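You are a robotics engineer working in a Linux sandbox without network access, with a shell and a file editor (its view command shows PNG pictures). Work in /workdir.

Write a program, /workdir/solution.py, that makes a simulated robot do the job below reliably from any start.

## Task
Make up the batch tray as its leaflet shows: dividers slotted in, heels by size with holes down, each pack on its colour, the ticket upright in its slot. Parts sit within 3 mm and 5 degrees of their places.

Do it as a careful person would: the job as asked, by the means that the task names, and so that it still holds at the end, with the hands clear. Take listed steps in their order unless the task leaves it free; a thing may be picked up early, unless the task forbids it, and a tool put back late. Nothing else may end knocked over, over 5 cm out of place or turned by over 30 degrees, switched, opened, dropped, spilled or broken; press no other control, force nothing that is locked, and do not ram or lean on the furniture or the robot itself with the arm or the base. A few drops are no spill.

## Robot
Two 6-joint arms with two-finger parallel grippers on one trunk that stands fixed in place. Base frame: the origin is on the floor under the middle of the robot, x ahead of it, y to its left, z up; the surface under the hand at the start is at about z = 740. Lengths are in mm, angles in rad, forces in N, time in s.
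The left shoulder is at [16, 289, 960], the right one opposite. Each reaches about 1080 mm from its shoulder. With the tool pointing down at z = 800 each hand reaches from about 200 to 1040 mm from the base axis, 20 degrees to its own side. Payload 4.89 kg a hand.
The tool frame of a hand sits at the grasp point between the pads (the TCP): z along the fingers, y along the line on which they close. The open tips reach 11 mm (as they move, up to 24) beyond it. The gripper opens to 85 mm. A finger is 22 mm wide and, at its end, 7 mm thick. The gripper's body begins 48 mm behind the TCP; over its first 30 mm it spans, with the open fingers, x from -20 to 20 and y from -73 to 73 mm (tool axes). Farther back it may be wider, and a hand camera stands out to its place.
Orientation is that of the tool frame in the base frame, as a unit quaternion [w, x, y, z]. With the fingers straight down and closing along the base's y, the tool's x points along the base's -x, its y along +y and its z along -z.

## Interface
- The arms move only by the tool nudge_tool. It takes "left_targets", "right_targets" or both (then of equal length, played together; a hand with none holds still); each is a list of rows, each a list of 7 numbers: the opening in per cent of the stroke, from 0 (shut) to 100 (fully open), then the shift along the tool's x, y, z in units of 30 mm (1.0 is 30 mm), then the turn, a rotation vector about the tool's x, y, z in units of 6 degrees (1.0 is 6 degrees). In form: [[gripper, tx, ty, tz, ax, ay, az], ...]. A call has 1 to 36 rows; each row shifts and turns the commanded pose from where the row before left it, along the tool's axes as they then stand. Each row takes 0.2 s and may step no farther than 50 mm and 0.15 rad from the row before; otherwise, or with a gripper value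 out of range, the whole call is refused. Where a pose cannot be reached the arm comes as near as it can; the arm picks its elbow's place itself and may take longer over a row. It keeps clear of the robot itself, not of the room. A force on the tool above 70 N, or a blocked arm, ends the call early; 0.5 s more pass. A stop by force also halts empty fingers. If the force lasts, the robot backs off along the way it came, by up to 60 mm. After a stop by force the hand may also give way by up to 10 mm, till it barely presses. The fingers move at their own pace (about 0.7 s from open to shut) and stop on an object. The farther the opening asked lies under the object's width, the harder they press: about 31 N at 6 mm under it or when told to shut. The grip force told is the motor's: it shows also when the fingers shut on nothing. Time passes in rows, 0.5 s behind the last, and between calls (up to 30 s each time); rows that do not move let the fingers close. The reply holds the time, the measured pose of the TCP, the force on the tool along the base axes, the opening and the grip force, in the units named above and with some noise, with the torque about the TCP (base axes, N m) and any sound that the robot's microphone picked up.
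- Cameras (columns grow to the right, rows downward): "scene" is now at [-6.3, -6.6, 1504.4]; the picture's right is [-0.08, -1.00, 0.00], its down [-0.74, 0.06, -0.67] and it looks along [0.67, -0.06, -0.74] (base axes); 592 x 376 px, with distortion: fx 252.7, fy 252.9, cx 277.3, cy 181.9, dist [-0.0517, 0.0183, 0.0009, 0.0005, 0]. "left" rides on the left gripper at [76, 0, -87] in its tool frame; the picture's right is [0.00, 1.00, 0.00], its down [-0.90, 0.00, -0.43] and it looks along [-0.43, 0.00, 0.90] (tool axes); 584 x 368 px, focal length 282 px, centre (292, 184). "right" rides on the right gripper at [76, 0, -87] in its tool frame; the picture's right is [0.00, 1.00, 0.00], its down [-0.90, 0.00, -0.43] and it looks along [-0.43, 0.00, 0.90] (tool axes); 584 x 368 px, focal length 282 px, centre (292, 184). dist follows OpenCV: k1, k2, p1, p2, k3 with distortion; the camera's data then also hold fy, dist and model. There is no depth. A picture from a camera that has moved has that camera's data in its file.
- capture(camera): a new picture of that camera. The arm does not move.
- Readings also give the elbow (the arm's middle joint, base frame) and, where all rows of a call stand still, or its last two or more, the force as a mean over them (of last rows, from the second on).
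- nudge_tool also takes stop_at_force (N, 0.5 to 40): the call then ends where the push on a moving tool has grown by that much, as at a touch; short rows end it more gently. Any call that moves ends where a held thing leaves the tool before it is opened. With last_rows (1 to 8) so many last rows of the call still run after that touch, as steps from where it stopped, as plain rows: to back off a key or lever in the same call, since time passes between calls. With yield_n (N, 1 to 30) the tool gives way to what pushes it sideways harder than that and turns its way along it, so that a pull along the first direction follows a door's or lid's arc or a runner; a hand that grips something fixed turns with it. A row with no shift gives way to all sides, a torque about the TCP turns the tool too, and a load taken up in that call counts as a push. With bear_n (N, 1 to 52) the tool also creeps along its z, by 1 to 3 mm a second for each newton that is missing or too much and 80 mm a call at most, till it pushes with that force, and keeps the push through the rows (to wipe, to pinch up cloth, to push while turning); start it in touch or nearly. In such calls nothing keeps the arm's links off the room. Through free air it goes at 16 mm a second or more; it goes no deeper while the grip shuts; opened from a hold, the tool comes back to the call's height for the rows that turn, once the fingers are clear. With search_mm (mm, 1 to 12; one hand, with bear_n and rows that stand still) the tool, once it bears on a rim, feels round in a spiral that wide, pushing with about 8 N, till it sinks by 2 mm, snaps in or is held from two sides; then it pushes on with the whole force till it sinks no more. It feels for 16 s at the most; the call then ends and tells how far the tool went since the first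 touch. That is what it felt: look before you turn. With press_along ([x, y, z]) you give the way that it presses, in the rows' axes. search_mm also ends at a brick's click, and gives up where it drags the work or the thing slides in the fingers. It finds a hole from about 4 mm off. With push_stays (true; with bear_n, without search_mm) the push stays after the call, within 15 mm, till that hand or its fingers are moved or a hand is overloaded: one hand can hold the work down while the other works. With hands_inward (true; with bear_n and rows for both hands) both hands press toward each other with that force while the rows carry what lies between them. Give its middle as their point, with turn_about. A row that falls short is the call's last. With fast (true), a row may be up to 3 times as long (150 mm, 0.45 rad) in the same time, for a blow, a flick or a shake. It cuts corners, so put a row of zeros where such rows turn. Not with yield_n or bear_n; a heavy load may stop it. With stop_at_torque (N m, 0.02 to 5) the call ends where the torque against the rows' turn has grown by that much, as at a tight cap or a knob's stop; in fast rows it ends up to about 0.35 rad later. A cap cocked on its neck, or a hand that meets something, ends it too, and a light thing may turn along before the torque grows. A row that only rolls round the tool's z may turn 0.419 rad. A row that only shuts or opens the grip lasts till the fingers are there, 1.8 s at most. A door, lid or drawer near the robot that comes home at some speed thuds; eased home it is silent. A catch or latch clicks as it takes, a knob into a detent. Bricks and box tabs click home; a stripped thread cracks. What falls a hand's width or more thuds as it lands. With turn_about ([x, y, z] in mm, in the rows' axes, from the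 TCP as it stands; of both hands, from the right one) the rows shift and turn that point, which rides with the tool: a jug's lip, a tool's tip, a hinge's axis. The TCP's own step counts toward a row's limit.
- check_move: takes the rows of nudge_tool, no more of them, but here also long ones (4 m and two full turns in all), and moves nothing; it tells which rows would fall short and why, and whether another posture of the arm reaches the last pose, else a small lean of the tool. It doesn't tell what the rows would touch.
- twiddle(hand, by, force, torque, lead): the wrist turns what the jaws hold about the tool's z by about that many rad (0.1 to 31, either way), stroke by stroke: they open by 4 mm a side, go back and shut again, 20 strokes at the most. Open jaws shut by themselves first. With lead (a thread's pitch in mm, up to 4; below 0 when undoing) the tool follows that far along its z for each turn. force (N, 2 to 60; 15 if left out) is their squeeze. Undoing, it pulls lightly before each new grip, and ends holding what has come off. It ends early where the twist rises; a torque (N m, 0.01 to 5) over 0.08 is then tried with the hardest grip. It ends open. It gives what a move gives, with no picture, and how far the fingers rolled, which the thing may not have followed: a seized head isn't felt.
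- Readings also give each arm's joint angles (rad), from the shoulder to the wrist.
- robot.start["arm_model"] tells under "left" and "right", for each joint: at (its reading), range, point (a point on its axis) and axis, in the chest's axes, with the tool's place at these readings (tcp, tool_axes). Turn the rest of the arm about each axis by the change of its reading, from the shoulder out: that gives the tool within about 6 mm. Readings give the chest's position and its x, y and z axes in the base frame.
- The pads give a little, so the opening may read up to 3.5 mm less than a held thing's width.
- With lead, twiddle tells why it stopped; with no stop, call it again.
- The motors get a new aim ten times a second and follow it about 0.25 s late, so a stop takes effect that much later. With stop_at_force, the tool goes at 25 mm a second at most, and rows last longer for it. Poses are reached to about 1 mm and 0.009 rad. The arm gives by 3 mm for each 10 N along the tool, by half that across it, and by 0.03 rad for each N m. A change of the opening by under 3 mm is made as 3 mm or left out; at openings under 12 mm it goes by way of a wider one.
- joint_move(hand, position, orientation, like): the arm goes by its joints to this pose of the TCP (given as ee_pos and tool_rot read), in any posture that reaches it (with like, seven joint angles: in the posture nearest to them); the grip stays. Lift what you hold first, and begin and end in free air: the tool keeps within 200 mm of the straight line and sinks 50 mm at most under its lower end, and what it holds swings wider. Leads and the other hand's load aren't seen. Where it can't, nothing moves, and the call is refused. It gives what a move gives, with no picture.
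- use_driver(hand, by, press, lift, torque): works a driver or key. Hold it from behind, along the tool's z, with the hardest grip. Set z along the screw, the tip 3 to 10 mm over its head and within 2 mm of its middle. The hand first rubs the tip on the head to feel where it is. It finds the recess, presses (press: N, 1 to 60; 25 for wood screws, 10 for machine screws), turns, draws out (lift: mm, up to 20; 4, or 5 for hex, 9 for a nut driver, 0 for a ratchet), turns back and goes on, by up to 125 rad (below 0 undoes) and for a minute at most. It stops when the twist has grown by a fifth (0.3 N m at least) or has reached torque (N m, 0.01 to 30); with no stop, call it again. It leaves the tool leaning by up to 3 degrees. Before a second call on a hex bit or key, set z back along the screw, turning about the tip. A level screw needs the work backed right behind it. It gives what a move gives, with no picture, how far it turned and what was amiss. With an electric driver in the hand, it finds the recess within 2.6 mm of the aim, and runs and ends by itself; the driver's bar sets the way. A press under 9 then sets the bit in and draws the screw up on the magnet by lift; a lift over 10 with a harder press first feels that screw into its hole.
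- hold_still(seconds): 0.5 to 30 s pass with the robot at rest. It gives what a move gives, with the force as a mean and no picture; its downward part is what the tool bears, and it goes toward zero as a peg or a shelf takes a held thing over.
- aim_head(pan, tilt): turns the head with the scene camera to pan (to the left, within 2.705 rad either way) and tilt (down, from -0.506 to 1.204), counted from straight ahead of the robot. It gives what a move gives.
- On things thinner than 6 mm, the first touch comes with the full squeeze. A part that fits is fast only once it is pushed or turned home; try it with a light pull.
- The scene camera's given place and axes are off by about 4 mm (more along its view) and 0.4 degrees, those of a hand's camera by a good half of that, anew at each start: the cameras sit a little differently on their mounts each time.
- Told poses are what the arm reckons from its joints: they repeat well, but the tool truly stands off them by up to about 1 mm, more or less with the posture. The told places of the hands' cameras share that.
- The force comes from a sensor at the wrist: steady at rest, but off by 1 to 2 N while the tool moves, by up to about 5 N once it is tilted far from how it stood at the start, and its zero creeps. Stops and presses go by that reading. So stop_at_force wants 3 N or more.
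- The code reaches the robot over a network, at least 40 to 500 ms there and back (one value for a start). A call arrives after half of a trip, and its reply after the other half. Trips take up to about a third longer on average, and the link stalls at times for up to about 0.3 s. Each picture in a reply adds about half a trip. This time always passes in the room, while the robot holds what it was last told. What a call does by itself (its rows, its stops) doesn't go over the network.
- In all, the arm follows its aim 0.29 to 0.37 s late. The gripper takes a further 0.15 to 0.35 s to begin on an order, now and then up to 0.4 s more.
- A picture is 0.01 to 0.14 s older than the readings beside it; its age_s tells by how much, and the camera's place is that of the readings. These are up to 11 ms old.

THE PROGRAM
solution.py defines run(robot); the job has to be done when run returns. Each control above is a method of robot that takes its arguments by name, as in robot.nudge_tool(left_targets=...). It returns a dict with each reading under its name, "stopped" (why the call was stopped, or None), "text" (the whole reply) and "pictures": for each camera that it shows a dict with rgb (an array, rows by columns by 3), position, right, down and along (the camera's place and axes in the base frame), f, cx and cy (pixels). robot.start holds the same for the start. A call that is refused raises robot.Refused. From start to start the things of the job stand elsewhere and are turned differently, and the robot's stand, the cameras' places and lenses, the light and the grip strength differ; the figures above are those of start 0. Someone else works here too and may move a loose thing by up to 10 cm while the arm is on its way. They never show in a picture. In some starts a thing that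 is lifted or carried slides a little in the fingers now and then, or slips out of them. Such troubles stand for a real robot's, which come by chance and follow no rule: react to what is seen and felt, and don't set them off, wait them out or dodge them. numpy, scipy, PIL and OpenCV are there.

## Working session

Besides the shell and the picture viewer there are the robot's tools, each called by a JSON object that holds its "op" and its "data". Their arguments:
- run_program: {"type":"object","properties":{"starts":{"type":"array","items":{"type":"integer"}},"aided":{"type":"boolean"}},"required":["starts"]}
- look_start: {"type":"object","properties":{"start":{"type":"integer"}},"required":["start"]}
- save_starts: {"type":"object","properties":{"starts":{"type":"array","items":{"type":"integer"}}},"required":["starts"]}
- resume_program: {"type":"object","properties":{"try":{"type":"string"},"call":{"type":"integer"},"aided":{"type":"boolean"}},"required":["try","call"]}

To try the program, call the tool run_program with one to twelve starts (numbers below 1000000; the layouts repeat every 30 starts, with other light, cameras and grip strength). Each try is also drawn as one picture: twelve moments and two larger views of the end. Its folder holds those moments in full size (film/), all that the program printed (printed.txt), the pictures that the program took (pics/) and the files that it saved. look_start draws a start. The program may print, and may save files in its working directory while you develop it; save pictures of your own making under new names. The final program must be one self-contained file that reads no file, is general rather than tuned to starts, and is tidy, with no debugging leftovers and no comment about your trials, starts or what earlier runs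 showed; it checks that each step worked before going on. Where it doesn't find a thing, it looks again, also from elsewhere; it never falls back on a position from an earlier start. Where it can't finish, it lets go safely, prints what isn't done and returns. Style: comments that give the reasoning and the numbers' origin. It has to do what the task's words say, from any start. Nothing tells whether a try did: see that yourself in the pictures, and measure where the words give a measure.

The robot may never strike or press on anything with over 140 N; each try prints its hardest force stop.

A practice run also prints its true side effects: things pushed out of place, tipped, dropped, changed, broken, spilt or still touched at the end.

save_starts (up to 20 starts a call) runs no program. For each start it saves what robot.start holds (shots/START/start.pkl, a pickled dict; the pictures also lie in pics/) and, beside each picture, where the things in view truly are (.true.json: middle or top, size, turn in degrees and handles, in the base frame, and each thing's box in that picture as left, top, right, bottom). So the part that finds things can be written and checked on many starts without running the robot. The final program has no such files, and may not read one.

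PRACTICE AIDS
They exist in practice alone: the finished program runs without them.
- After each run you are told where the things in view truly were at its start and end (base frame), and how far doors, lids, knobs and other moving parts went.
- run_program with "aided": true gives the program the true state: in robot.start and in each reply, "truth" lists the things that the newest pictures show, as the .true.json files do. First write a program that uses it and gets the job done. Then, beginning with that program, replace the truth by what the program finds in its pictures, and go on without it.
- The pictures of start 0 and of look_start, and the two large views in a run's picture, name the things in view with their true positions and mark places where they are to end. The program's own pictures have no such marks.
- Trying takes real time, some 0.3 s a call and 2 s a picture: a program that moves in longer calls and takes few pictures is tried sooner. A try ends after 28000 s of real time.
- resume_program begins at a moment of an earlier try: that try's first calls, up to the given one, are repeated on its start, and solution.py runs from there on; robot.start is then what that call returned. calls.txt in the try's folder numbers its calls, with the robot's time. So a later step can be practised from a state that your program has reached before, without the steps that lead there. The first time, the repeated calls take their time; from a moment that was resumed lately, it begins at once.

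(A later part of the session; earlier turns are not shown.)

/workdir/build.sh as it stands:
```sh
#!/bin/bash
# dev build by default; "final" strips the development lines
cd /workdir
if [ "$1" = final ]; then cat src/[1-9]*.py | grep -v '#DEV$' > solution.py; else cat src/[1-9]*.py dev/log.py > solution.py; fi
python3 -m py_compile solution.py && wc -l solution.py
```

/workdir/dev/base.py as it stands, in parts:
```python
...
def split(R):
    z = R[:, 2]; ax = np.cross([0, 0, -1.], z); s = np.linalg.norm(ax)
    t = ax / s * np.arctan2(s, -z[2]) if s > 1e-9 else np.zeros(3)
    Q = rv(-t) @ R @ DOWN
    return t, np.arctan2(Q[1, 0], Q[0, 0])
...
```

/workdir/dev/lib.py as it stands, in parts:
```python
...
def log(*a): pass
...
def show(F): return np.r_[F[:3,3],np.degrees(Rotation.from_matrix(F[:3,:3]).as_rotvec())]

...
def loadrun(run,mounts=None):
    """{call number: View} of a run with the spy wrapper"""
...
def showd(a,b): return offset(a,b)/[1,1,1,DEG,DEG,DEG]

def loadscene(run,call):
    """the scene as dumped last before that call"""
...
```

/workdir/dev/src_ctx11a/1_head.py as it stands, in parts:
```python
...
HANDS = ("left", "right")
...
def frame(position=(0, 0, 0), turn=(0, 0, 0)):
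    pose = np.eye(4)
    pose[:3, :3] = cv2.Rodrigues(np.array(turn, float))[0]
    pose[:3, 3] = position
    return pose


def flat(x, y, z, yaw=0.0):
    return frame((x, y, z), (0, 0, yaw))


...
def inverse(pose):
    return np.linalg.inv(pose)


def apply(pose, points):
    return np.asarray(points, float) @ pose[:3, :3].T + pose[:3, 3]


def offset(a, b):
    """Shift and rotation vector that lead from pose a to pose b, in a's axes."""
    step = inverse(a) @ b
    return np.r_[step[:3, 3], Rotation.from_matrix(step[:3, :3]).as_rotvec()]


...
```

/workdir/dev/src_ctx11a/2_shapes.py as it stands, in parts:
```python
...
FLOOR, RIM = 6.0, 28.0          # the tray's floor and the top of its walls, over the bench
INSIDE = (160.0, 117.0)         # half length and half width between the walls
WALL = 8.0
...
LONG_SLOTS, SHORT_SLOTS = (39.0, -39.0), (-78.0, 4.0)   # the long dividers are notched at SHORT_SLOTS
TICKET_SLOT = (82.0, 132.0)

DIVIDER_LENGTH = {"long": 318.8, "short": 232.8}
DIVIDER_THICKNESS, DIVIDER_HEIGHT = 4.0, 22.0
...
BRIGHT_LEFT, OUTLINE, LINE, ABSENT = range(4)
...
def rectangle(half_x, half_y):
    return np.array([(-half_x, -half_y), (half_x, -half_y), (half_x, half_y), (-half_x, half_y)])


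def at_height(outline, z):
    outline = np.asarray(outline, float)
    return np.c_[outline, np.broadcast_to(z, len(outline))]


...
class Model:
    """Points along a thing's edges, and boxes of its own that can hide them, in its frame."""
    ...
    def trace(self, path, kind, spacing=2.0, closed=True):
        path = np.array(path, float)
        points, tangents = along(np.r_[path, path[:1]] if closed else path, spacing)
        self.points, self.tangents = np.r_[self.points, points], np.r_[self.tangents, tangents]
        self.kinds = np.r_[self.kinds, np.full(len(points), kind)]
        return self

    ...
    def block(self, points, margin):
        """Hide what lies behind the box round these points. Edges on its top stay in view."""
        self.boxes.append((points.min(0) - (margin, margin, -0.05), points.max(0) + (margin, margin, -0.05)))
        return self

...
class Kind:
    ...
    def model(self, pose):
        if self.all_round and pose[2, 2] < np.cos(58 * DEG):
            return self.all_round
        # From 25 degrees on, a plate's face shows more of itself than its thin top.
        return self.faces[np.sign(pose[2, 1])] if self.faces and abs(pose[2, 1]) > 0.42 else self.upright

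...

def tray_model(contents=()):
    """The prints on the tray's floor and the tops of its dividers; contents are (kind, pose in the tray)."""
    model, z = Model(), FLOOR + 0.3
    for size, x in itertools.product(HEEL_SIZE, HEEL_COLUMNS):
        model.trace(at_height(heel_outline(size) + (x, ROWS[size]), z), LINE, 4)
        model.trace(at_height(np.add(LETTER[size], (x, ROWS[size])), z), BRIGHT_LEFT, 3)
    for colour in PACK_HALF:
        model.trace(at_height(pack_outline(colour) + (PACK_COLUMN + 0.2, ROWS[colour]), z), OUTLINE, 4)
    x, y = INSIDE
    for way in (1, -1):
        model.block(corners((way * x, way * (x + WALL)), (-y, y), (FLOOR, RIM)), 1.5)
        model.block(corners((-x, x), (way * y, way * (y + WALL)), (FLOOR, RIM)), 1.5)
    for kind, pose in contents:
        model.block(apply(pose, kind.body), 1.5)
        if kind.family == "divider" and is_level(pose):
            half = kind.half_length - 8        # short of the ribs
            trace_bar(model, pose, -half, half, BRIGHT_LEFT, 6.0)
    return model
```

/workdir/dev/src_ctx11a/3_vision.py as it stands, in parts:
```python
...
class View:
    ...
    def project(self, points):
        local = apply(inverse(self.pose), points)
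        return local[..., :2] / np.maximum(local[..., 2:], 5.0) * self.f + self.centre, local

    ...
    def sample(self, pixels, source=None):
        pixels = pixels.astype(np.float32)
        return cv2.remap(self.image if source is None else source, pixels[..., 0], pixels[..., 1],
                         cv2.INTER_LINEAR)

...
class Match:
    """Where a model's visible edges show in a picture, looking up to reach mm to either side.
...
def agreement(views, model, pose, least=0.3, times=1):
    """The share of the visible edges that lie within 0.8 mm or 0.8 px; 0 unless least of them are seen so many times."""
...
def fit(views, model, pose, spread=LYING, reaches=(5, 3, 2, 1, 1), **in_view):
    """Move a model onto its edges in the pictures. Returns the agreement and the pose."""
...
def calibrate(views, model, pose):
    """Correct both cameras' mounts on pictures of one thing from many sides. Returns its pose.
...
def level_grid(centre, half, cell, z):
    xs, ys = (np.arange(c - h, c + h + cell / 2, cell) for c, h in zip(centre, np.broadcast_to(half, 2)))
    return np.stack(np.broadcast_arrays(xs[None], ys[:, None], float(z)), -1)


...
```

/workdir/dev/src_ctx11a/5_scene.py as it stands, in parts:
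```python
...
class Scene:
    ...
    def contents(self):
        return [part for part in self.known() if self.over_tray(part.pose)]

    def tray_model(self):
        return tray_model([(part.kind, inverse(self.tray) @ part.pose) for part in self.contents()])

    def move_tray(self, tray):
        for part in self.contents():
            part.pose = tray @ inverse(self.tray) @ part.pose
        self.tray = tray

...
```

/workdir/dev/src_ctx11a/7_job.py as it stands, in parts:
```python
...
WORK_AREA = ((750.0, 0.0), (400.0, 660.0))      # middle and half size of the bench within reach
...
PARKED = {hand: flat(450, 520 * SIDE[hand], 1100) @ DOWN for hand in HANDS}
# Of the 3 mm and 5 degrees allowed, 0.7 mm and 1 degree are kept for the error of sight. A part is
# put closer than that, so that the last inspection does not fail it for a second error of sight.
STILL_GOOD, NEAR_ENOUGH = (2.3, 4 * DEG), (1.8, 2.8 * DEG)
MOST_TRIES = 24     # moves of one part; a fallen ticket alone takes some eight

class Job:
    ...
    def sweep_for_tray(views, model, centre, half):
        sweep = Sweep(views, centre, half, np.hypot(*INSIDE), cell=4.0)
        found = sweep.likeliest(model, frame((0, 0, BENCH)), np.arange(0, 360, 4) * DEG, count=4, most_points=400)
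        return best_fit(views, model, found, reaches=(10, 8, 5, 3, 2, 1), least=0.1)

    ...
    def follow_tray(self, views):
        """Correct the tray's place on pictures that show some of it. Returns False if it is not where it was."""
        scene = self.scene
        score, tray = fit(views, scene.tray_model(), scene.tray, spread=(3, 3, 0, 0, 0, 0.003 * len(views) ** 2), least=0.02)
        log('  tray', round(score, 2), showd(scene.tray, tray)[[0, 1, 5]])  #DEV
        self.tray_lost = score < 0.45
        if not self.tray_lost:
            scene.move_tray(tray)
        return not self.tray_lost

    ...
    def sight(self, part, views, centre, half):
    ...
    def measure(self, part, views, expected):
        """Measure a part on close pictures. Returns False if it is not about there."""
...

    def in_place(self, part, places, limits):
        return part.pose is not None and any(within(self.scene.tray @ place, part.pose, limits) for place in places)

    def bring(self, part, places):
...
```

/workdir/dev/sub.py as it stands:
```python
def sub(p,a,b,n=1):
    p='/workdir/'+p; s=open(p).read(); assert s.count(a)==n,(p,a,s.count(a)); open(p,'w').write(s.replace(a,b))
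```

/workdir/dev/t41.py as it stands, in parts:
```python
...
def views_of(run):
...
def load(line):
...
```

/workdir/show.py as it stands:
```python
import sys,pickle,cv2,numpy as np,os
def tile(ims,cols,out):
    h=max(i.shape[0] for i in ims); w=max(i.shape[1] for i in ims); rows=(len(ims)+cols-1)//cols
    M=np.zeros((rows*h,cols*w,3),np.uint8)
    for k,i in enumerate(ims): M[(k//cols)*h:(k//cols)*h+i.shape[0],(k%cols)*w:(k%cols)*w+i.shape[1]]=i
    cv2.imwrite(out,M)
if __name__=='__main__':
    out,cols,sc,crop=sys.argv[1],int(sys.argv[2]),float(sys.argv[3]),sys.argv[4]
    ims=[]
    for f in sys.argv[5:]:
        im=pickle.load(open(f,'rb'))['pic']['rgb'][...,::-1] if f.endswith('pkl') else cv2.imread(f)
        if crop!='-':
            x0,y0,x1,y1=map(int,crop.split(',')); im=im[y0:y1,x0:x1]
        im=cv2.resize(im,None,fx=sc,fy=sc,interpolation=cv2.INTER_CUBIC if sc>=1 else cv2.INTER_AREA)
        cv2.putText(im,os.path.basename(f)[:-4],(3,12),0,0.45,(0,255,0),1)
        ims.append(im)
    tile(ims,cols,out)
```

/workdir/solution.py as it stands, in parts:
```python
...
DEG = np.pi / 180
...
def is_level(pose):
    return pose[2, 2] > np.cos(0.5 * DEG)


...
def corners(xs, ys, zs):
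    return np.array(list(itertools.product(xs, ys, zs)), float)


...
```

View /tmp/a.png

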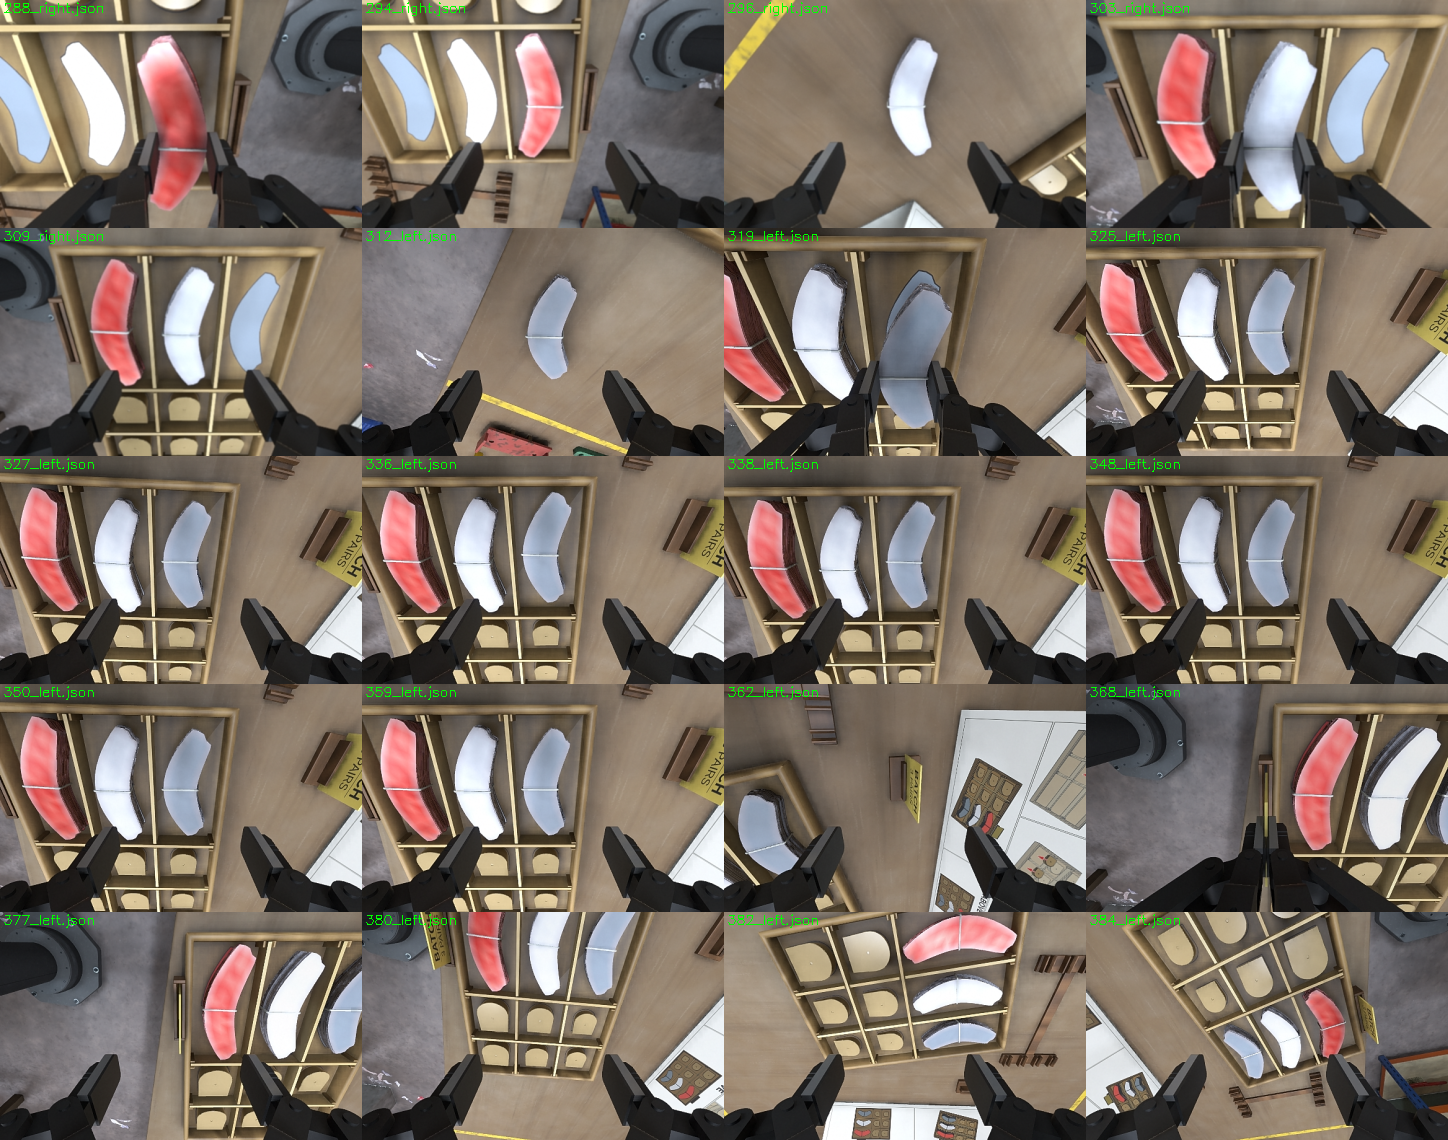

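```bash
cd /workdir && cat > /tmp/t43.py <<'E'
__name__='x'
exec(open('/workdir/dev/t41.py').read())
ims=[]
for key,idx in (('1014',-3),('1014',-2),('1003',-1),('1007',-2)):
    line=[l for l in open('/tmp/r.txt') if l.startswith(key)][0]
    st,j,V,T,truth=load(line); s=j.scene; j.follow_tray(V[-3:]); j.follow_tray(V[-3:])
    g=level_grid((0,5),(185,145),0.5,RIM); g=apply(s.tray,g)
    im=np.clip(V[idx].sample(V[idx].project(g)[0],np.ascontiguousarray(V[idx].rgb).astype(np.float32)),0,255).astype(np.uint8)[::-1,:,::-1]
    ims.append(im)
cv2.imwrite('/tmp/a.png',np.vstack([np.hstack(ims[:2]),np.hstack(ims[2:])]))
E
python3 /tmp/t43.py
```

```text
(no output)
```

View /tmp/a.png

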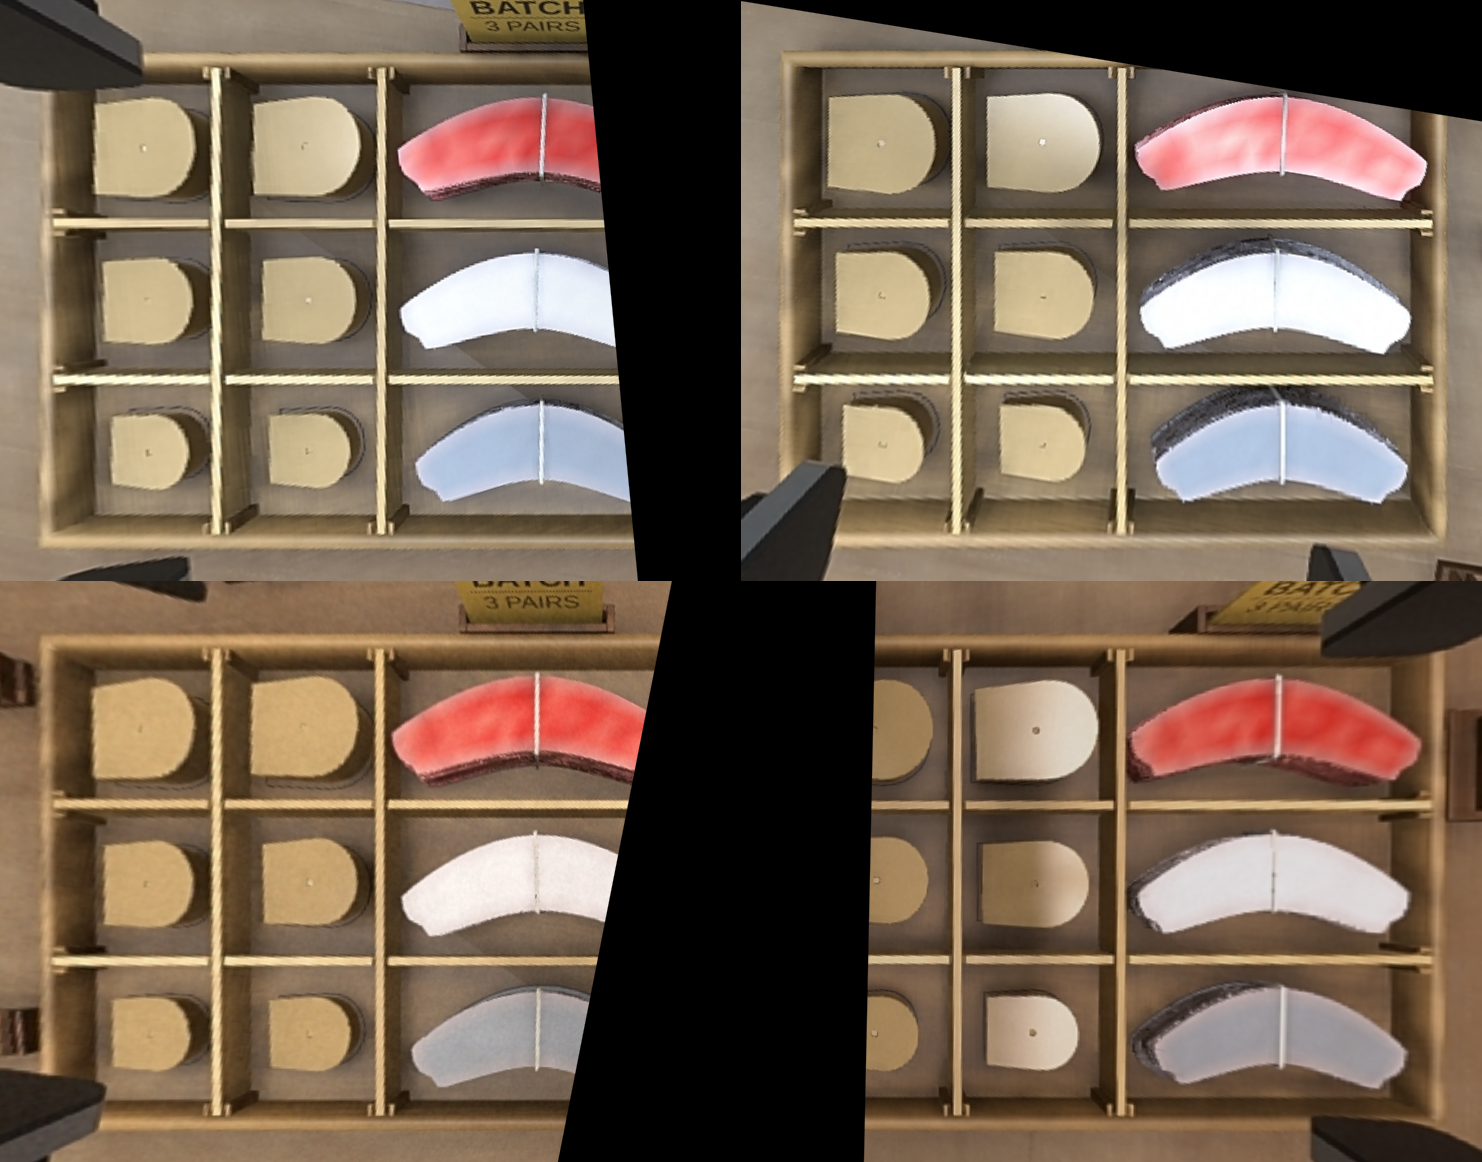

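```bash
cd /workdir && cat > /tmp/t44.py <<'E'
__name__='x'
exec(open('/workdir/dev/t41.py').read())
SL=[flat(way*INSIDE[0],y,RIM,np.pi*(way>0)) for y in LONG_SLOTS for way in (1,-1)]+[flat(x,way*INSIDE[1],RIM,-way*np.pi/2) for x in SHORT_SLOTS for way in (1,-1)]
acc=np.zeros((2,2,241,241,3)); cnt=np.zeros((2,2))
for line in open('/tmp/r.txt'):
    st,j,V,T,truth=load(line); s=j.scene; j.follow_tray(V[-3:]); j.follow_tray(V[-3:])
    m=tray_model()
    _,t0=fit(V[6:11],m,T,reaches=(8,5,3,2,1,1))
    for k,vs in enumerate((V[6:11],V[-3:])):
        for v in vs:
            sc,t=fit([v],m,t0,least=.1) if k==0 else fit([v],s.tray_model(),s.tray,least=.01)
            if sc<.7: continue
            for i,F in enumerate(SL):
                g=apply(t@F,level_grid((2,0),15,.125,0)); uv=v.project(g)[0]
                if v.sample(uv,v.free).min()>0:
                    acc[k,i//4]+=v.sample(uv,np.ascontiguousarray(v.rgb).astype(np.float32)); cnt[k,i//4]+=1
print(cnt); acc/=cnt[...,None,None,None]
out=[]
for k in (0,1):
    for i in (0,1):
        im=np.clip((acc[k,i,::-1,:,::-1]-40)*1.5,0,255).astype(np.uint8).copy()
        for t in range(-12,17,2): im[:(10 if t%10==0 else 4),int((t+13)*8)]=(0,255,0)
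        for t in range(-14,15,2): im[int((t+15)*8),:(10 if t%10==0 else 4)]=(0,255,0)
        out.append(im)
        g=acc[k,i].mean(2)
        p=g[:,(13+2)*8:(13+4)*8].mean(1); d=np.gradient(p); print(k,i,'side edges',(d[:90].argmax()/8-15),((150+d[150:].argmin())/8-15))
        p=np.r_[g[int((15-5.3)*8):int((15-3.7)*8)],g[int((15+3.7)*8):int((15+5.3)*8)]].mean(0); d=np.gradient(p); print('   front',(120+d[120:].argmin())/8-13)
cv2.imwrite('/tmp/a.png',np.hstack(out))
E
python3 /tmp/t44.py
```

```text
[[277. 253.]
 [158. 174.]]
0 0 side edges -6.625 6.25
   front 6.25
0 1 side edges -6.625 6.25
   front 6.25
1 0 side edges -6.5 6.625
   front 6.375
1 1 side edges -6.75 6.5
   front 6.125
```

View /tmp/a.png

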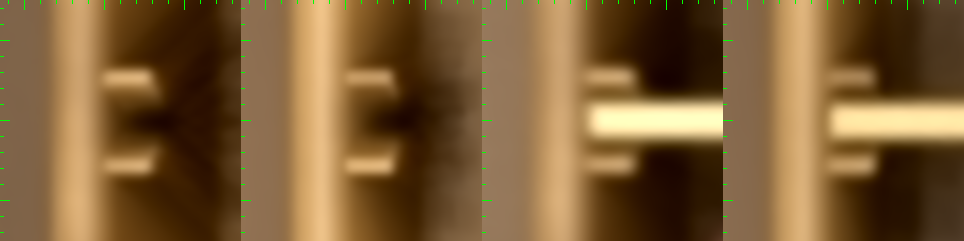

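```bash
cd /workdir && cat > dev/t45.py <<'E'
exec(open('/workdir/dev/lib.py').read())
SL=[flat(way*INSIDE[0],y,RIM,np.pi*(way>0)) for y in LONG_SLOTS for way in (1,-1)]+[flat(x,way*INSIDE[1],RIM,-way*np.pi/2) for x in SHORT_SLOTS for way in (1,-1)]
def ribs(front,inner=False):
    m=Model()
    for F,way in itertools.product(SL,(1,-1)):
        m.trace(apply(F,[(x,-way*6.5,0) for x in (1.5,5.5)[::way]]),BRIGHT_LEFT,1.0,closed=False)
        if inner: m.trace(apply(F,[(x,-way*4.3,0) for x in (1.5,5.5)[::-way]]),BRIGHT_LEFT,1.0,closed=False)
        if front: m.trace(apply(F,[(6.2,way*5.5+d,0) for d in (-.5,.5)]),BRIGHT_LEFT,.5,closed=False)
    return m
M={'ribs':ribs(0),'ribs+front':ribs(1),'ribs+front+inner':ribs(1,1)}
def prints(s):
    m=tray_model()
    for p in s.contents(): m.block(apply(inverse(s.tray)@p.pose,p.kind.body),1.5)
    return m
if __name__=='__main__':
  R=collections.defaultdict(list)
  for run in sorted(glob.glob('runs/04[56]_*')):
    mounts=pickle.load(open(run+'/cal.pickle','rb'))[1]; V=loadrun(run,mounts)
    for f in sorted(glob.glob(run+'/s[0-9]*.pkl')):
        n=int(f.split('/s')[-1][:-4])
        if n not in V: continue
        s,part,_=loadscene(run,n); v=V[n]; m=prints(s)
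        if len(s.contents())<4: continue
        sc,t=fit([v],m,s.tray,least=.01); mt=Match(v,m,t,2)
        if sc<.8 or mt.seen.sum()<60: continue
        c=frame(m.points[mt.seen].mean(0)*[1,1,0])
        stage='early' if len(s.contents())<8 else 'late'
        R['program',stage].append(showd(t@c,s.tray@c)[[0,1,5]])
        for k,r in M.items():
            sc,t2=fit([v],r,s.tray,spread=(3,3,0,0,0,.003),reaches=(2,1,1),least=.01)
            R[k,stage].append(np.r_[showd(t@c,t2@c)[[0,1,5]],sc,Match(v,r,t2,2).seen.sum()])
  for k in sorted(R): a=np.array(R[k]); print(k,len(a),'mean',a.mean(0),'sd',a.std(0)[:3],'max',np.abs(a).max(0)[:3],a.min(0)[3:])
E
python3 dev/t45.py
```

```text
('program', 'early') 77 mean [-0.04  0.09  0.  ] sd [0.3  0.14 0.06] max [2.49 0.44 0.45] []
('program', 'late') 95 mean [-0.06  0.1  -0.03] sd [0.32 0.21 0.1 ] max [2.07 0.84 0.32] []
('ribs', 'early') 77 mean [-0.02  0.16  0.04  0.95 38.19] sd [0.32 0.19 0.08] max [2.49 0.63 0.45] [ 0.23 10.  ]
('ribs', 'late') 95 mean [-0.09  0.19  0.01  0.93 35.18] sd [0.4  0.26 0.1 ] max [1.89 0.87 0.31] [ 0.38 16.  ]
('ribs+front', 'early') 77 mean [-0.06  0.24  0.04  0.93 57.23] sd [0.24 0.18 0.07] max [1.01 0.67 0.45] [ 0.5 11. ]
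('ribs+front', 'late') 95 mean [ 0.11  0.16 -0.    0.92 52.91] sd [0.3  0.22 0.1 ] max [1.23 0.71 0.34] [ 0.47 24.  ]
('ribs+front+inner', 'early') 77 mean [ 0.02  0.21  0.04  0.93 95.94] sd [0.2  0.15 0.07] max [1.02 0.58 0.45] [ 0.47 19.  ]
('ribs+front+inner', 'late') 95 mean [ 0.09  0.19  0.    0.91 87.98] sd [0.28 0.19 0.11] max [1.24 0.62 0.36] [ 0.35 40.  ]
```

```bash
cd /workdir && cat > /tmp/t46.py <<'E'
__name__='x'
exec(open('/workdir/dev/t41.py').read()); exec(open('/workdir/dev/t45.py').read().split('\n',1)[1])
R=collections.defaultdict(list)
for line in open('/tmp/r.txt'):
    st,j,V,T,truth=load(line); s=j.scene; j.follow_tray(V[-3:]); j.follow_tray(V[-3:])
    for k,r in M.items():
        sc,t=fit(V[-3:],r,s.tray,reaches=(2,1,1),least=.01)
        R[k,'three'].append(np.r_[showd(s.tray,t)[[0,1,5]],sc])
        for v in V[-3:]:
            _,t0=fit([v],s.tray_model(),s.tray,least=.01); sc,t1=fit([v],r,t0,spread=(3,3,0,0,0,.003),reaches=(2,1,1),least=.01)
            R[k,'one-three'].append(np.r_[showd(t0,t1)[[0,1,5]]-showd(s.tray,t)[[0,1,5]],sc])
    for p in s.parts: j.measure(p,V[-3:],p.pose)
    X=np.array([(inverse(t)@p.pose)[:2,3] for p in s.parts[:9]]); Y=np.array([(inverse(t)@q)[:2,3] for q in truth[:9]])
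    R['tray truth - ribs',''].append(np.r_[(inverse(t)@T)[:2,3]-(Y-X).mean(0),showd(t,T)[5],0])
    R['tray truth - seeded',''].append(np.r_[(inverse(s.tray)@T)[:2,3]-(Y-X).mean(0),showd(s.tray,T)[5],0])
    print(st,R[k,'three'][-1],np.array([np.linalg.norm(offset(t@p.place,p.pose)[:2]) for p in s.parts[:9]]).round(1),R['tray truth - ribs',''][-1][:3])
for k in sorted(R): a=np.array(R[k]); print(k,len(a),'mean',a.mean(0),'sd',a.std(0)[:3],'max',np.abs(a).max(0)[:3],a.min(0)[3:])
E
python3 /tmp/t46.py
```

```text
1000 [-0.23 -0.49  0.    0.95] [0.4 0.6 1.  0.5 0.6 0.4 1.6 1.1 1.5] [ 0.36  0.2  -0.14]
1001 [ 0.64 -0.37  0.    0.83] [0.6 0.6 0.7 1.1 0.4 1.2 0.6 0.8 1.7] [-0.37  0.27  0.24]
1002 [-0.32 -0.04 -0.03  0.79] [1.5 0.7 1.7 1.3 1.3 1.2 0.1 0.3 1.3] [ 0.53 -0.29  0.15]
1003 [ 0.33 -0.38  0.05  0.89] [0.2 0.7 2.1 0.6 1.6 0.8 1.7 0.7 1. ] [-0.2   0.42  0.07]
1004 [-0.07  0.33  0.07  0.81] [1.1 1.2 1.9 0.7 0.1 0.3 0.5 1.5 0.9] [ 0.07 -0.02 -0.46]
1005 [ 0.49 -0.63  0.    0.86] [0.1 0.1 1.2 1.2 1.2 0.7 1.4 0.5 1.7] [-0.42  0.09 -0.3 ]
1006 [-0.25  0.18  0.01  0.95] [1.5 0.5 0.9 1.4 1.  0.8 1.5 1.3 0.6] [ 0.44 -0.24 -0.15]
1007 [ 0.56 -0.56  0.02  0.96] [0.7 0.5 1.2 1.4 0.8 0.8 0.7 0.7 1.4] [-0.56  0.5  -0.33]
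1008 [-0.25  0.2   0.    0.91] [0.9 0.2 0.6 0.8 0.3 1.2 1.1 0.2 0.6] [ 0.36 -0.18  0.14]
1009 [0.1  0.29 0.04 0.72] [1.2 0.4 1.3 1.3 0.9 1.2 1.1 1.7 1.5] [ 0.11 -0.17 -0.08]
1010 [-0.69  0.47  0.02  0.86] [1.6 0.5 0.7 0.4 1.5 1.6 1.2 0.4 0.9] [ 0.57 -0.14 -0.37]
1011 [0.35 0.47 0.04 0.96] [0.2 0.7 0.9 0.8 1.  0.5 0.2 1.7 1.5] [-0.4  -0.24  0.26]
1012 [-0.01  0.28  0.    0.85] [0.8 1.1 1.5 1.2 0.7 1.1 0.3 1.5 2.6] [-0.24 -0.33 -0.18]
1013 [-0.41 -0.32  0.05  0.93] [0.8 1.3 1.6 0.5 1.4 0.1 1.  1.3 0.9] [ 0.34  0.46 -0.27]
1014 [ 0.6  -0.2  -0.07  0.97] [1.4 0.3 1.7 0.7 1.  0.2 0.3 0.6 2.3] [-0.64  0.06  0.57]
1015 [ 0.33 -0.29 -0.04  0.83] [0.7 0.9 1.1 1.9 0.5 0.8 0.9 1.  1.2] [0.22 0.55 0.4 ]
1016 [0.68 0.11 0.04 0.96] [0.7 1.  1.2 1.  1.2 1.1 0.5 0.7 0.4] [-0.34  0.32 -0.33]
1017 [ 0.06 -0.05  0.04  0.84] [0.6 1.3 0.6 2.2 0.3 0.4 0.9 0.3 0.8] [-0.15  0.18 -0.42]
1018 [-0.2  -0.05 -0.    0.89] [0.1 0.7 0.9 0.6 1.4 0.8 0.8 0.1 0.4] [ 0.65 -0.06  0.29]
1019 [-0.25  0.34 -0.    0.9 ] [0.7 1.4 1.9 1.1 1.1 1.  0.9 1.2 1.6] [ 0.08 -0.18 -0.41]
('ribs', 'one-three') 60 mean [ 0.04 -0.01  0.01  0.96] sd [0.14 0.15 0.03] max [0.41 0.35 0.07] [0.81]
('ribs', 'three') 20 mean [ 0.05 -0.01  0.02  0.94] sd [0.39 0.34 0.04] max [0.68 0.57 0.09] [0.83]
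('ribs+front', 'one-three') 60 mean [0.03 0.   0.01 0.96] sd [0.14 0.11 0.03] max [0.4  0.27 0.1 ] [0.84]
('ribs+front', 'three') 20 mean [ 0.07 -0.09  0.02  0.94] sd [0.38 0.33 0.04] max [0.68 0.62 0.09] [0.83]
('ribs+front+inner', 'one-three') 60 mean [ 0.03 -0.    0.01  0.9 ] sd [0.12 0.11 0.03] max [0.32 0.29 0.06] [0.72]
('ribs+front+inner', 'three') 20 mean [ 0.07 -0.04  0.01  0.88] sd [0.39 0.34 0.03] max [0.69 0.63 0.07] [0.72]
('tray truth - ribs', '') 20 mean [ 0.02  0.06 -0.06  0.  ] sd [0.39 0.28 0.3 ] max [0.65 0.55 0.57] [0.]
('tray truth - seeded', '') 20 mean [ 0.09  0.02 -0.05  0.  ] sd [0.2  0.24 0.28] max [0.55 0.54 0.5 ] [0.]
```

```bash
cd /workdir && cp solution.py dev/solution_047.py && python3 - <<'E'
exec(open('dev/sub.py').read())
sub('src/2_shapes.py','''TICKET_SLOT = (82.0, 132.0)
''','''TICKET_SLOT = (82.0, 132.0)
RIB = (6.2, 6.5)                # how far the ribs beside a divider's slot reach from the wall and from the slot's middle
''')
sub('src/2_shapes.py','''def tray_model(contents=()):
    """The prints on the tray's floor and the tops of its dividers; contents are (kind, pose in the tray)."""''',
'''def tray_model(contents=(), dividers=True):
    """The prints on the tray's floor and the tops of its ribs and dividers; contents are (kind, pose in the tray)."""''')
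sub('src/2_shapes.py','''        model.block(corners((-x, x), (way * y, way * (y + WALL)), (FLOOR, RIM)), 1.5)
''','''        model.block(corners((-x, x), (way * y, way * (y + WALL)), (FLOOR, RIM)), 1.5)
        slots = [flat(way * x, slot, RIM, np.pi * (way > 0)) for slot in LONG_SLOTS]       # each with x out of its wall
        slots += [flat(slot, way * y, RIM, -way * np.pi / 2) for slot in SHORT_SLOTS]
        for slot, side in itertools.product(slots, (1, -1)):
            # A rib's outer side and its front, which is 2 mm wide, short of their corners.
            for edge, spacing in (([(1.5, RIB[1]), (5.5, RIB[1])], 1.0), ([(RIB[0], 6.0), (RIB[0], 5.0)], 0.5)):
                model.trace(apply(slot, at_height(edge, 0) * (1, -side, 1))[::side], BRIGHT_LEFT, spacing, closed=False)
''')
sub('src/2_shapes.py','''        if kind.family == "divider" and is_level(pose):
            half''','''        if dividers and kind.family == "divider" and is_level(pose):
            half''')
sub('src/5_scene.py','''    def tray_model(self):
        return tray_model([(part.kind, inverse(self.tray) @ part.pose) for part in self.contents()])''','''    def tray_model(self, dividers=True):
        return tray_model([(part.kind, inverse(self.tray) @ part.pose) for part in self.contents()], dividers)''')
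sub('src/7_job.py','''        scene = self.scene
        score, tray = fit(views, scene.tray_model(), scene.tray, spread=(3, 3, 0, 0, 0, 0.003 * len(views) ** 2), least=0.02)
        log('  tray', round(score, 2), showd(scene.tray, tray)[[0, 1, 5]])  #DEV
        self.tray_lost = score < 0.45
        if not self.tray_lost:
            scene.move_tray(tray)
''','''        scene, turn = self.scene, 0.003 * len(views) ** 2
        score, tray = fit(views, scene.tray_model(), scene.tray, spread=(3, 3, 0, 0, 0, turn), least=0.02)
        log('  tray', round(score, 2), showd(scene.tray, tray)[[0, 1, 5]])  #DEV
        self.tray_lost = score < 0.45
        if not self.tray_lost:
            # Dividers are easy to find but have half a millimetre of play, so prints and ribs have the last word.
            scene.move_tray(fit(views, scene.tray_model(dividers=False), tray, (0.5, 0.5, 0, 0, 0, turn), (2, 1, 1))[1])
            log('  fine', showd(tray, scene.tray)[[0, 1, 5]])  #DEV
''')
sub('src/7_job.py','''# Of the 3 mm and 5 degrees allowed, 0.7 mm and 1 degree are kept for the error of sight. A part is
# put closer than that, so that the last inspection does not fail it for a second error of sight.
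STILL_GOOD, NEAR_ENOUGH = (2.3, 4 * DEG), (1.8, 2.8 * DEG)
''','''# Of the 3 mm and 5 degrees allowed, 1 mm and 1 degree are kept for the error of sight. A part is
# put closer than that, so that the last inspection does not fail it for a second error of sight.
STILL_GOOD, NEAR_ENOUGH = (2.0, 4 * DEG), (1.6, 2.8 * DEG)
# A slot holds a plate to about a millimetre. Sight, which goes by the plate's top, only has to tell that it is in.
IN_ITS_SLOT = (2.4, 4 * DEG)
''')
sub('src/7_job.py','''    def in_place(self, part, places, limits):
''','''    def in_place(self, part, places, limits):
        limits = IN_ITS_SLOT if part.kind.faces else limits
''')
E
grep -n 'NEAR_ENOUGH\|STILL_GOOD\|RIB\b' src/*.py | cut -c1-170
cat > /tmp/t47.py <<'E'
__name__='x'
exec(open('/workdir/dev/t41.py').read())
R=collections.defaultdict(list); rng=np.random.default_rng(0)
old={}; exec(open('/workdir/dev/solution_047.py').read(),old)
for run in sorted(glob.glob('runs/046_*')):
    mounts=pickle.load(open(run+'/cal.pickle','rb'))[1]; V=loadrun(run,mounts)
    for f in sorted(glob.glob(run+'/s[0-9]*.pkl')):
        n=int(f.split('/s')[-1][:-4])
        if n not in V: continue
        s,part,_=loadscene(run,n); v=V[n]; j=Job.__new__(Job); j.scene=s; t0=s.tray
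        cont=[(p.kind,inverse(s.tray)@p.pose) for p in s.contents()]; mo=old['tray_model'](cont)
        so,to=fit([v],mo,t0,spread=(3,3,0,0,0,.003),least=.02)
        sn,_=fit([v],s.tray_model(),t0,spread=(3,3,0,0,0,.003),least=.02)
        if so<.45 or not cont: continue
        j.follow_tray([v]); t1=s.tray
        R['change'].append(np.r_[showd(t0,t1)[[0,1,5]],so,sn])
        if np.abs(R['change'][-1][:2]).max()>.8: print(run,n,len(cont),R['change'][-1])
        for d in (2,4,6,12,30):
            a=rng.uniform(0,7); p=t1@flat(d*np.cos(a),d*np.sin(a),0,rng.normal()*d*.002); s.move_tray(p); ok=j.follow_tray([v])
            e=np.linalg.norm(offset(t1,s.tray)[:2]); sc,t=fit([v],mo,p,spread=(3,3,0,0,0,.003),least=.02); eo=np.linalg.norm(offset(to,t)[:2])
            R[d].append([ok and e<.7, ok and e>=1.5, sc>=.45 and eo<.7, sc>=.45 and eo>=1.5])
a=np.array(R['change']); print(len(a),a.mean(0),a.std(0),np.abs(a).max(0),a.min(0))
for d in (2,4,6,12,30): print(d,'new good/wrong, old good/wrong',np.mean(R[d],0))
E
time python3 /tmp/t47.py
```

```text
src/2_shapes.py:16:RIB = (6.2, 6.5)                # how far the ribs beside a divider's slot reach from the wall and from the slot's middle
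src/2_shapes.py:306:            for edge, spacing in (([(1.5, RIB[1]), (5.5, RIB[1])], 1.0), ([(RIB[0], 6.0), (RIB[0], 5.0)], 0.5)):
src/7_job.py:9:STILL_GOOD, NEAR_ENOUGH = (2.0, 4 * DEG), (1.6, 2.8 * DEG)
src/7_job.py:263:        if opening is None and within(planned, tool, NEAR_ENOUGH):      # a tight place, where the touch has to decide
src/7_job.py:366:        if kind.faces and any(within(scene.tray @ place, goal, NEAR_ENOUGH) for place in PLACES[kind]):
src/7_job.py:589:            if self.in_place(part, places, NEAR_ENOUGH if attempt < 4 else STILL_GOOD):
src/7_job.py:630:            self.undone = [step for step in steps if not self.in_place(*step, STILL_GOOD)]
runs/046_start159 256 13 [0.91 0.99 0.   0.8  0.81]
runs/046_start159 277 13 [ 1.33  0.32 -0.14  0.79  0.77]
runs/046_start159 302 13 [ 1.15  0.52 -0.07  0.78  0.77]
runs/046_start159 327 13 [ 1.17  1.02 -0.16  0.75  0.73]
runs/046_start159 352 13 [ 0.99 -0.07 -0.19  0.79  0.78]
runs/046_start161 80 1 [-1.19  0.79 -0.08  0.96  0.96]
runs/046_start161 190 7 [ 2.64 -0.55  0.18  0.9   0.85]
runs/046_start161 309 13 [0.55 0.92 0.03 0.95 0.94]
runs/046_start161 421 13 [ 0.56  1.01 -0.18  0.88  0.86]
runs/046_start161 446 13 [ 1.2   1.06 -0.17  0.91  0.79]
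runs/046_start161 471 13 [ 1.46  0.39 -0.1   0.81  0.81]
runs/046_start161 496 13 [ 1.2   0.3  -0.08  0.86  0.86]
runs/046_start162 149 7 [-0.84  0.19  0.14  0.99  0.99]
runs/046_start162 259 13 [1.01 0.74 0.07 0.98 0.94]
runs/046_start162 276 13 [0.24 0.88 0.06 0.98 0.93]
runs/046_start162 282 13 [0.13 1.14 0.   0.97 0.94]
runs/046_start162 300 13 [0.36 0.9  0.03 0.98 0.95]
runs/046_start162 307 13 [-0.18  0.85 -0.07  0.92  0.83]
runs/046_start162 325 13 [0.12 0.89 0.03 0.98 0.96]
runs/046_start162 350 13 [0.02 0.89 0.08 0.98 0.94]
runs/046_start162 375 13 [0.06 1.02 0.05 0.98 0.95]
runs/046_start164 274 13 [1.89 1.06 0.12 0.97 0.94]
runs/046_start164 289 13 [0.24 0.97 0.03 0.98 0.95]
runs/046_start164 313 13 [0.19 1.19 0.05 0.98 0.95]
runs/046_start164 338 13 [0.58 1.07 0.02 0.98 0.95]
runs/046_start164 363 13 [0.29 1.13 0.05 0.98 0.94]
runs/046_start164 370 13 [-0.61  0.9   0.12  0.97  0.83]
runs/046_start164 388 13 [0.37 0.84 0.04 0.98 0.95]
runs/046_start164 395 13 [-1.33  1.62 -0.05  0.97  0.86]
runs/046_start165 285 13 [ 0.83 -0.19  0.06  0.94  0.94]
runs/046_start166 250 13 [1.28 0.19 0.01 0.93 0.88]
210 [0.16 0.14 0.02 0.92 0.91] [0.41 0.4  0.07 0.07 0.06] [2.64 1.62 0.24 1.   0.99] [-1.33 -0.66 -0.19  0.61  0.63]
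2 new good/wrong, old good/wrong [0.98 0.   0.96 0.01]
4 new good/wrong, old good/wrong [0.92 0.02 0.92 0.01]
6 new good/wrong, old good/wrong [0.17 0.26 0.23 0.32]
12 new good/wrong, old good/wrong [0.   0.09 0.   0.16]
30 new good/wrong, old good/wrong [0.   0.   0.   0.01]
real	1m31.253s
user	1m29.251s
sys	0m0.722s
```

```bash
cd /workdir && python3 - <<'E'
exec(open('dev/sub.py').read())
sub('src/7_job.py','''                scene.move_tray(tray)
                self.tray_lost = False
                return views
''','''                scene.move_tray(tray)
                if self.follow_tray(views):
                    return views
''')
sub('src/7_job.py','''scene.tray, spread=(3, 3, 0, 0, 0, turn), least=0.02)''','''scene.tray, (3, 3, 0, 0, 0, turn), (8, 5, 5, 3, 2, 1), least=0.02)''')
E
sed -i 's/        if np.abs(R\[.change.\]\[-1\]\[:2\]).max()>.8/        if np.abs(R["change"][-1][:2]).max()>1.6/; s/for d in (2,4,6,12,30)/for d in (0,2,4,6,12,30)/' /tmp/t47.py
cat > /tmp/t48.py <<'E'
__name__='x'
exec(open('/workdir/dev/t41.py').read())
for line in open('/tmp/r.txt'):
    st=int(line.split()[0]); V=views_of(glob.glob(f'/workdir/runs/*_start{st}')[0]); m=tray_model()
    sc,t0=Job.sweep_for_tray(V[:6],m,*WORK_AREA)
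    n=12 if [v.hand for v in V[6:12]]==['right']*3+['left']*3 else 11
    t,mo=calibrate(V[:n],m,t0); old=pickle.load(open(f'/tmp/cal{st}.pkl','rb'))
    st,j,W,T,truth=load(line); s=j.scene; s2,t2=Job.sweep_for_tray(W[-3:],s.tray_model(),T[:2,3]+(40,-30),130)
    print(st,round(sc,2),show(t@frame((0,7,0)))[[0,1,5]],round(min(agreement([v],m,t) for v in V[6:n]),2),np.max([np.abs(mo[h]-old[h])*[1,1,1,250,250,250] for h in HANDS]).round(2),'full tray sweep',round(s2,2),showd(T,t2)[[0,1,5]])
E
(python3 /tmp/t47.py > /tmp/o47.txt &) ; python3 /tmp/t48.py; sleep 20; cat /tmp/o47.txt
```

```text
1000 0.37 [706.61 -60.37 -90.07] 0.92 0.15 full tray sweep 0.96 [-0.18  0.2   0.14]
1001 0.41 [642.67  64.19 -89.58] 0.93 0.06 full tray sweep 0.91 [ 0.11 -0.91 -0.24]
1002 0.59 [691.66  10.75 -89.52] 0.93 0.18 full tray sweep 0.88 [ 0.22  0.61 -0.13]
1003 0.31 [633.66 -42.25 -94.25] 0.93 0.65 full tray sweep 0.89 [-0.4   0.02 -0.11]
1004 0.45 [638.08  43.46 -89.03] 0.94 0.23 full tray sweep 0.86 [ 0.67 -0.69  0.4 ]
1005 0.36 [716.58 -65.97 -79.75] 0.89 0.04 full tray sweep 0.93 [0.08 0.48 0.31]
1006 0.73 [697.6   -9.84 -88.11] 0.96 0.18 full tray sweep 0.97 [ 0.14 -0.78  0.15]
1007 0.57 [672.95  77.12   1.32] 0.94 0.09 full tray sweep 0.95 [-0.25 -0.19  0.32]
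1008 0.56 [696.33  -6.98 -89.58] 0.94 0.16 full tray sweep 0.97 [-0.06  0.3  -0.15]
1009 0.57 [ 777.68   45.95 -100.16] 0.92 0.1 full tray sweep 0.88 [ 0.39 -0.28  0.06]
1010 0.75 [584.4   12.03 -89.88] 0.91 0.26 full tray sweep 0.87 [ 0.02 -0.38  0.32]
1011 0.59 [777.44 114.83 -89.67] 0.92 0.19 full tray sweep 0.98 [ 0.29  0.06 -0.29]
1012 0.37 [791.22  46.91 -87.9 ] 0.9 0.32 full tray sweep 0.96 [-0.3  -1.18  0.17]
1013 0.52 [608.75  37.45 -92.29] 0.92 0.17 full tray sweep 0.94 [-0.38 -0.18  0.24]
1014 0.66 [759.96  47.51  99.48] 0.92 0.09 full tray sweep 0.81 [-0.27  0.63 -0.5 ]
1015 0.55 [736.84 -93.4  -85.26] 0.94 0.14 full tray sweep 0.9 [-0.81  0.28 -0.37]
1016 0.44 [689.44 106.47  91.06] 0.96 0.05 full tray sweep 0.95 [-0.05 -0.49  0.28]
1017 0.45 [655.42 -13.12 -91.9 ] 0.92 0.06 full tray sweep 0.94 [-0.13  0.22  0.41]
1018 0.49 [ 725.74 -103.33  -92.5 ] 0.95 0.09 full tray sweep 0.94 [-0.03 -0.19 -0.29]
1019 0.5 [657.13  51.62 -91.88] 0.96 0.11 full tray sweep 0.96 [-0.03  0.07  0.39]
```

```bash
cd /workdir && sleep 30; cat /tmp/o47.txt; sed -n '/^def tray_model/,$p' src/2_shapes.py; grep -n 'The ribs that hold' -A2 src/5_scene.py
```

```text
runs/046_start161 190 7 [ 2.65 -0.56  0.18  0.9   0.85]
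runs/046_start161 471 13 [ 1.72  0.54 -0.16  0.81  0.81]
runs/046_start161 496 13 [ 2.19  0.34 -0.06  0.86  0.86]
runs/046_start164 274 13 [1.89 1.07 0.12 0.97 0.94]
runs/046_start164 395 13 [-1.44  1.64 -0.05  0.97  0.86]
210 [0.17 0.14 0.02 0.92 0.91] [0.44 0.4  0.07 0.07 0.06] [2.65 1.64 0.24 1.   0.99] [-1.44 -0.66 -0.18  0.61  0.63]
0 new good/wrong, old good/wrong [1.   0.   0.99 0.  ]
2 new good/wrong, old good/wrong [1.   0.   0.98 0.01]
4 new good/wrong, old good/wrong [1.   0.   0.92 0.03]
6 new good/wrong, old good/wrong [0.95 0.   0.22 0.34]
12 new good/wrong, old good/wrong [0.   0.17 0.   0.19]
30 new good/wrong, old good/wrong [0.   0.02 0.   0.03]
def tray_model(contents=(), dividers=True):
    """The prints on the tray's floor and the tops of its ribs and dividers; contents are (kind, pose in the tray)."""
    model, z = Model(), FLOOR + 0.3
    for size, x in itertools.product(HEEL_SIZE, HEEL_COLUMNS):
        model.trace(at_height(heel_outline(size) + (x, ROWS[size]), z), LINE, 4)
        model.trace(at_height(np.add(LETTER[size], (x, ROWS[size])), z), BRIGHT_LEFT, 3)
    for colour in PACK_HALF:
        model.trace(at_height(pack_outline(colour) + (PACK_COLUMN + 0.2, ROWS[colour]), z), OUTLINE, 4)
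    x, y = INSIDE
    for way in (1, -1):
        model.block(corners((way * x, way * (x + WALL)), (-y, y), (FLOOR, RIM)), 1.5)
        model.block(corners((-x, x), (way * y, way * (y + WALL)), (FLOOR, RIM)), 1.5)
        slots = [flat(way * x, slot, RIM, np.pi * (way > 0)) for slot in LONG_SLOTS]       # each with x out of its wall
        slots += [flat(slot, way * y, RIM, -way * np.pi / 2) for slot in SHORT_SLOTS]
        for slot, side in itertools.product(slots, (1, -1)):
            # A rib's outer side and its front, which is 2 mm wide, short of their corners.
            for edge, spacing in (([(1.5, RIB[1]), (5.5, RIB[1])], 1.0), ([(RIB[0], 6.0), (RIB[0], 5.0)], 0.5)):
                model.trace(apply(slot, at_height(edge, 0) * (1, -side, 1))[::side], BRIGHT_LEFT, spacing, closed=False)
    for kind, pose in contents:
        model.block(apply(pose, kind.body), 1.5)
        if dividers and kind.family == "divider" and is_level(pose):
            half = kind.half_length - 8        # short of the ribs
            trace_bar(model, pose, -half, half, BRIGHT_LEFT, 6.0)
    return model
145:            # The ribs that hold the dividers' ends.
146-            tray += [(rectangle(6.4, 2.7) + (slot, way * (y - 2.7)), RIM) for slot in SHORT_SLOTS]
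147-            tray += [(rectangle(2.7, 6.4) + (way * (x - 2.7), slot), RIM) for slot in LONG_SLOTS]
```

```bash
cd /workdir && python3 - <<'E'
exec(open('dev/sub.py').read())
sub('src/5_scene.py','''            # The ribs that hold the dividers' ends.
            tray += [(rectangle(6.4, 2.7) + (slot, way * (y - 2.7)), RIM) for slot in SHORT_SLOTS]
            tray += [(rectangle(2.7, 6.4) + (way * (x - 2.7), slot), RIM) for slot in LONG_SLOTS]
''','''            tray += [(rectangle(*RIB[::-1]) + (slot, way * y), RIM) for slot in SHORT_SLOTS]
            tray += [(rectangle(*RIB) + (way * x, slot), RIM) for slot in LONG_SLOTS]
''')
E
./build.sh
```

```text
2361 solution.py
```

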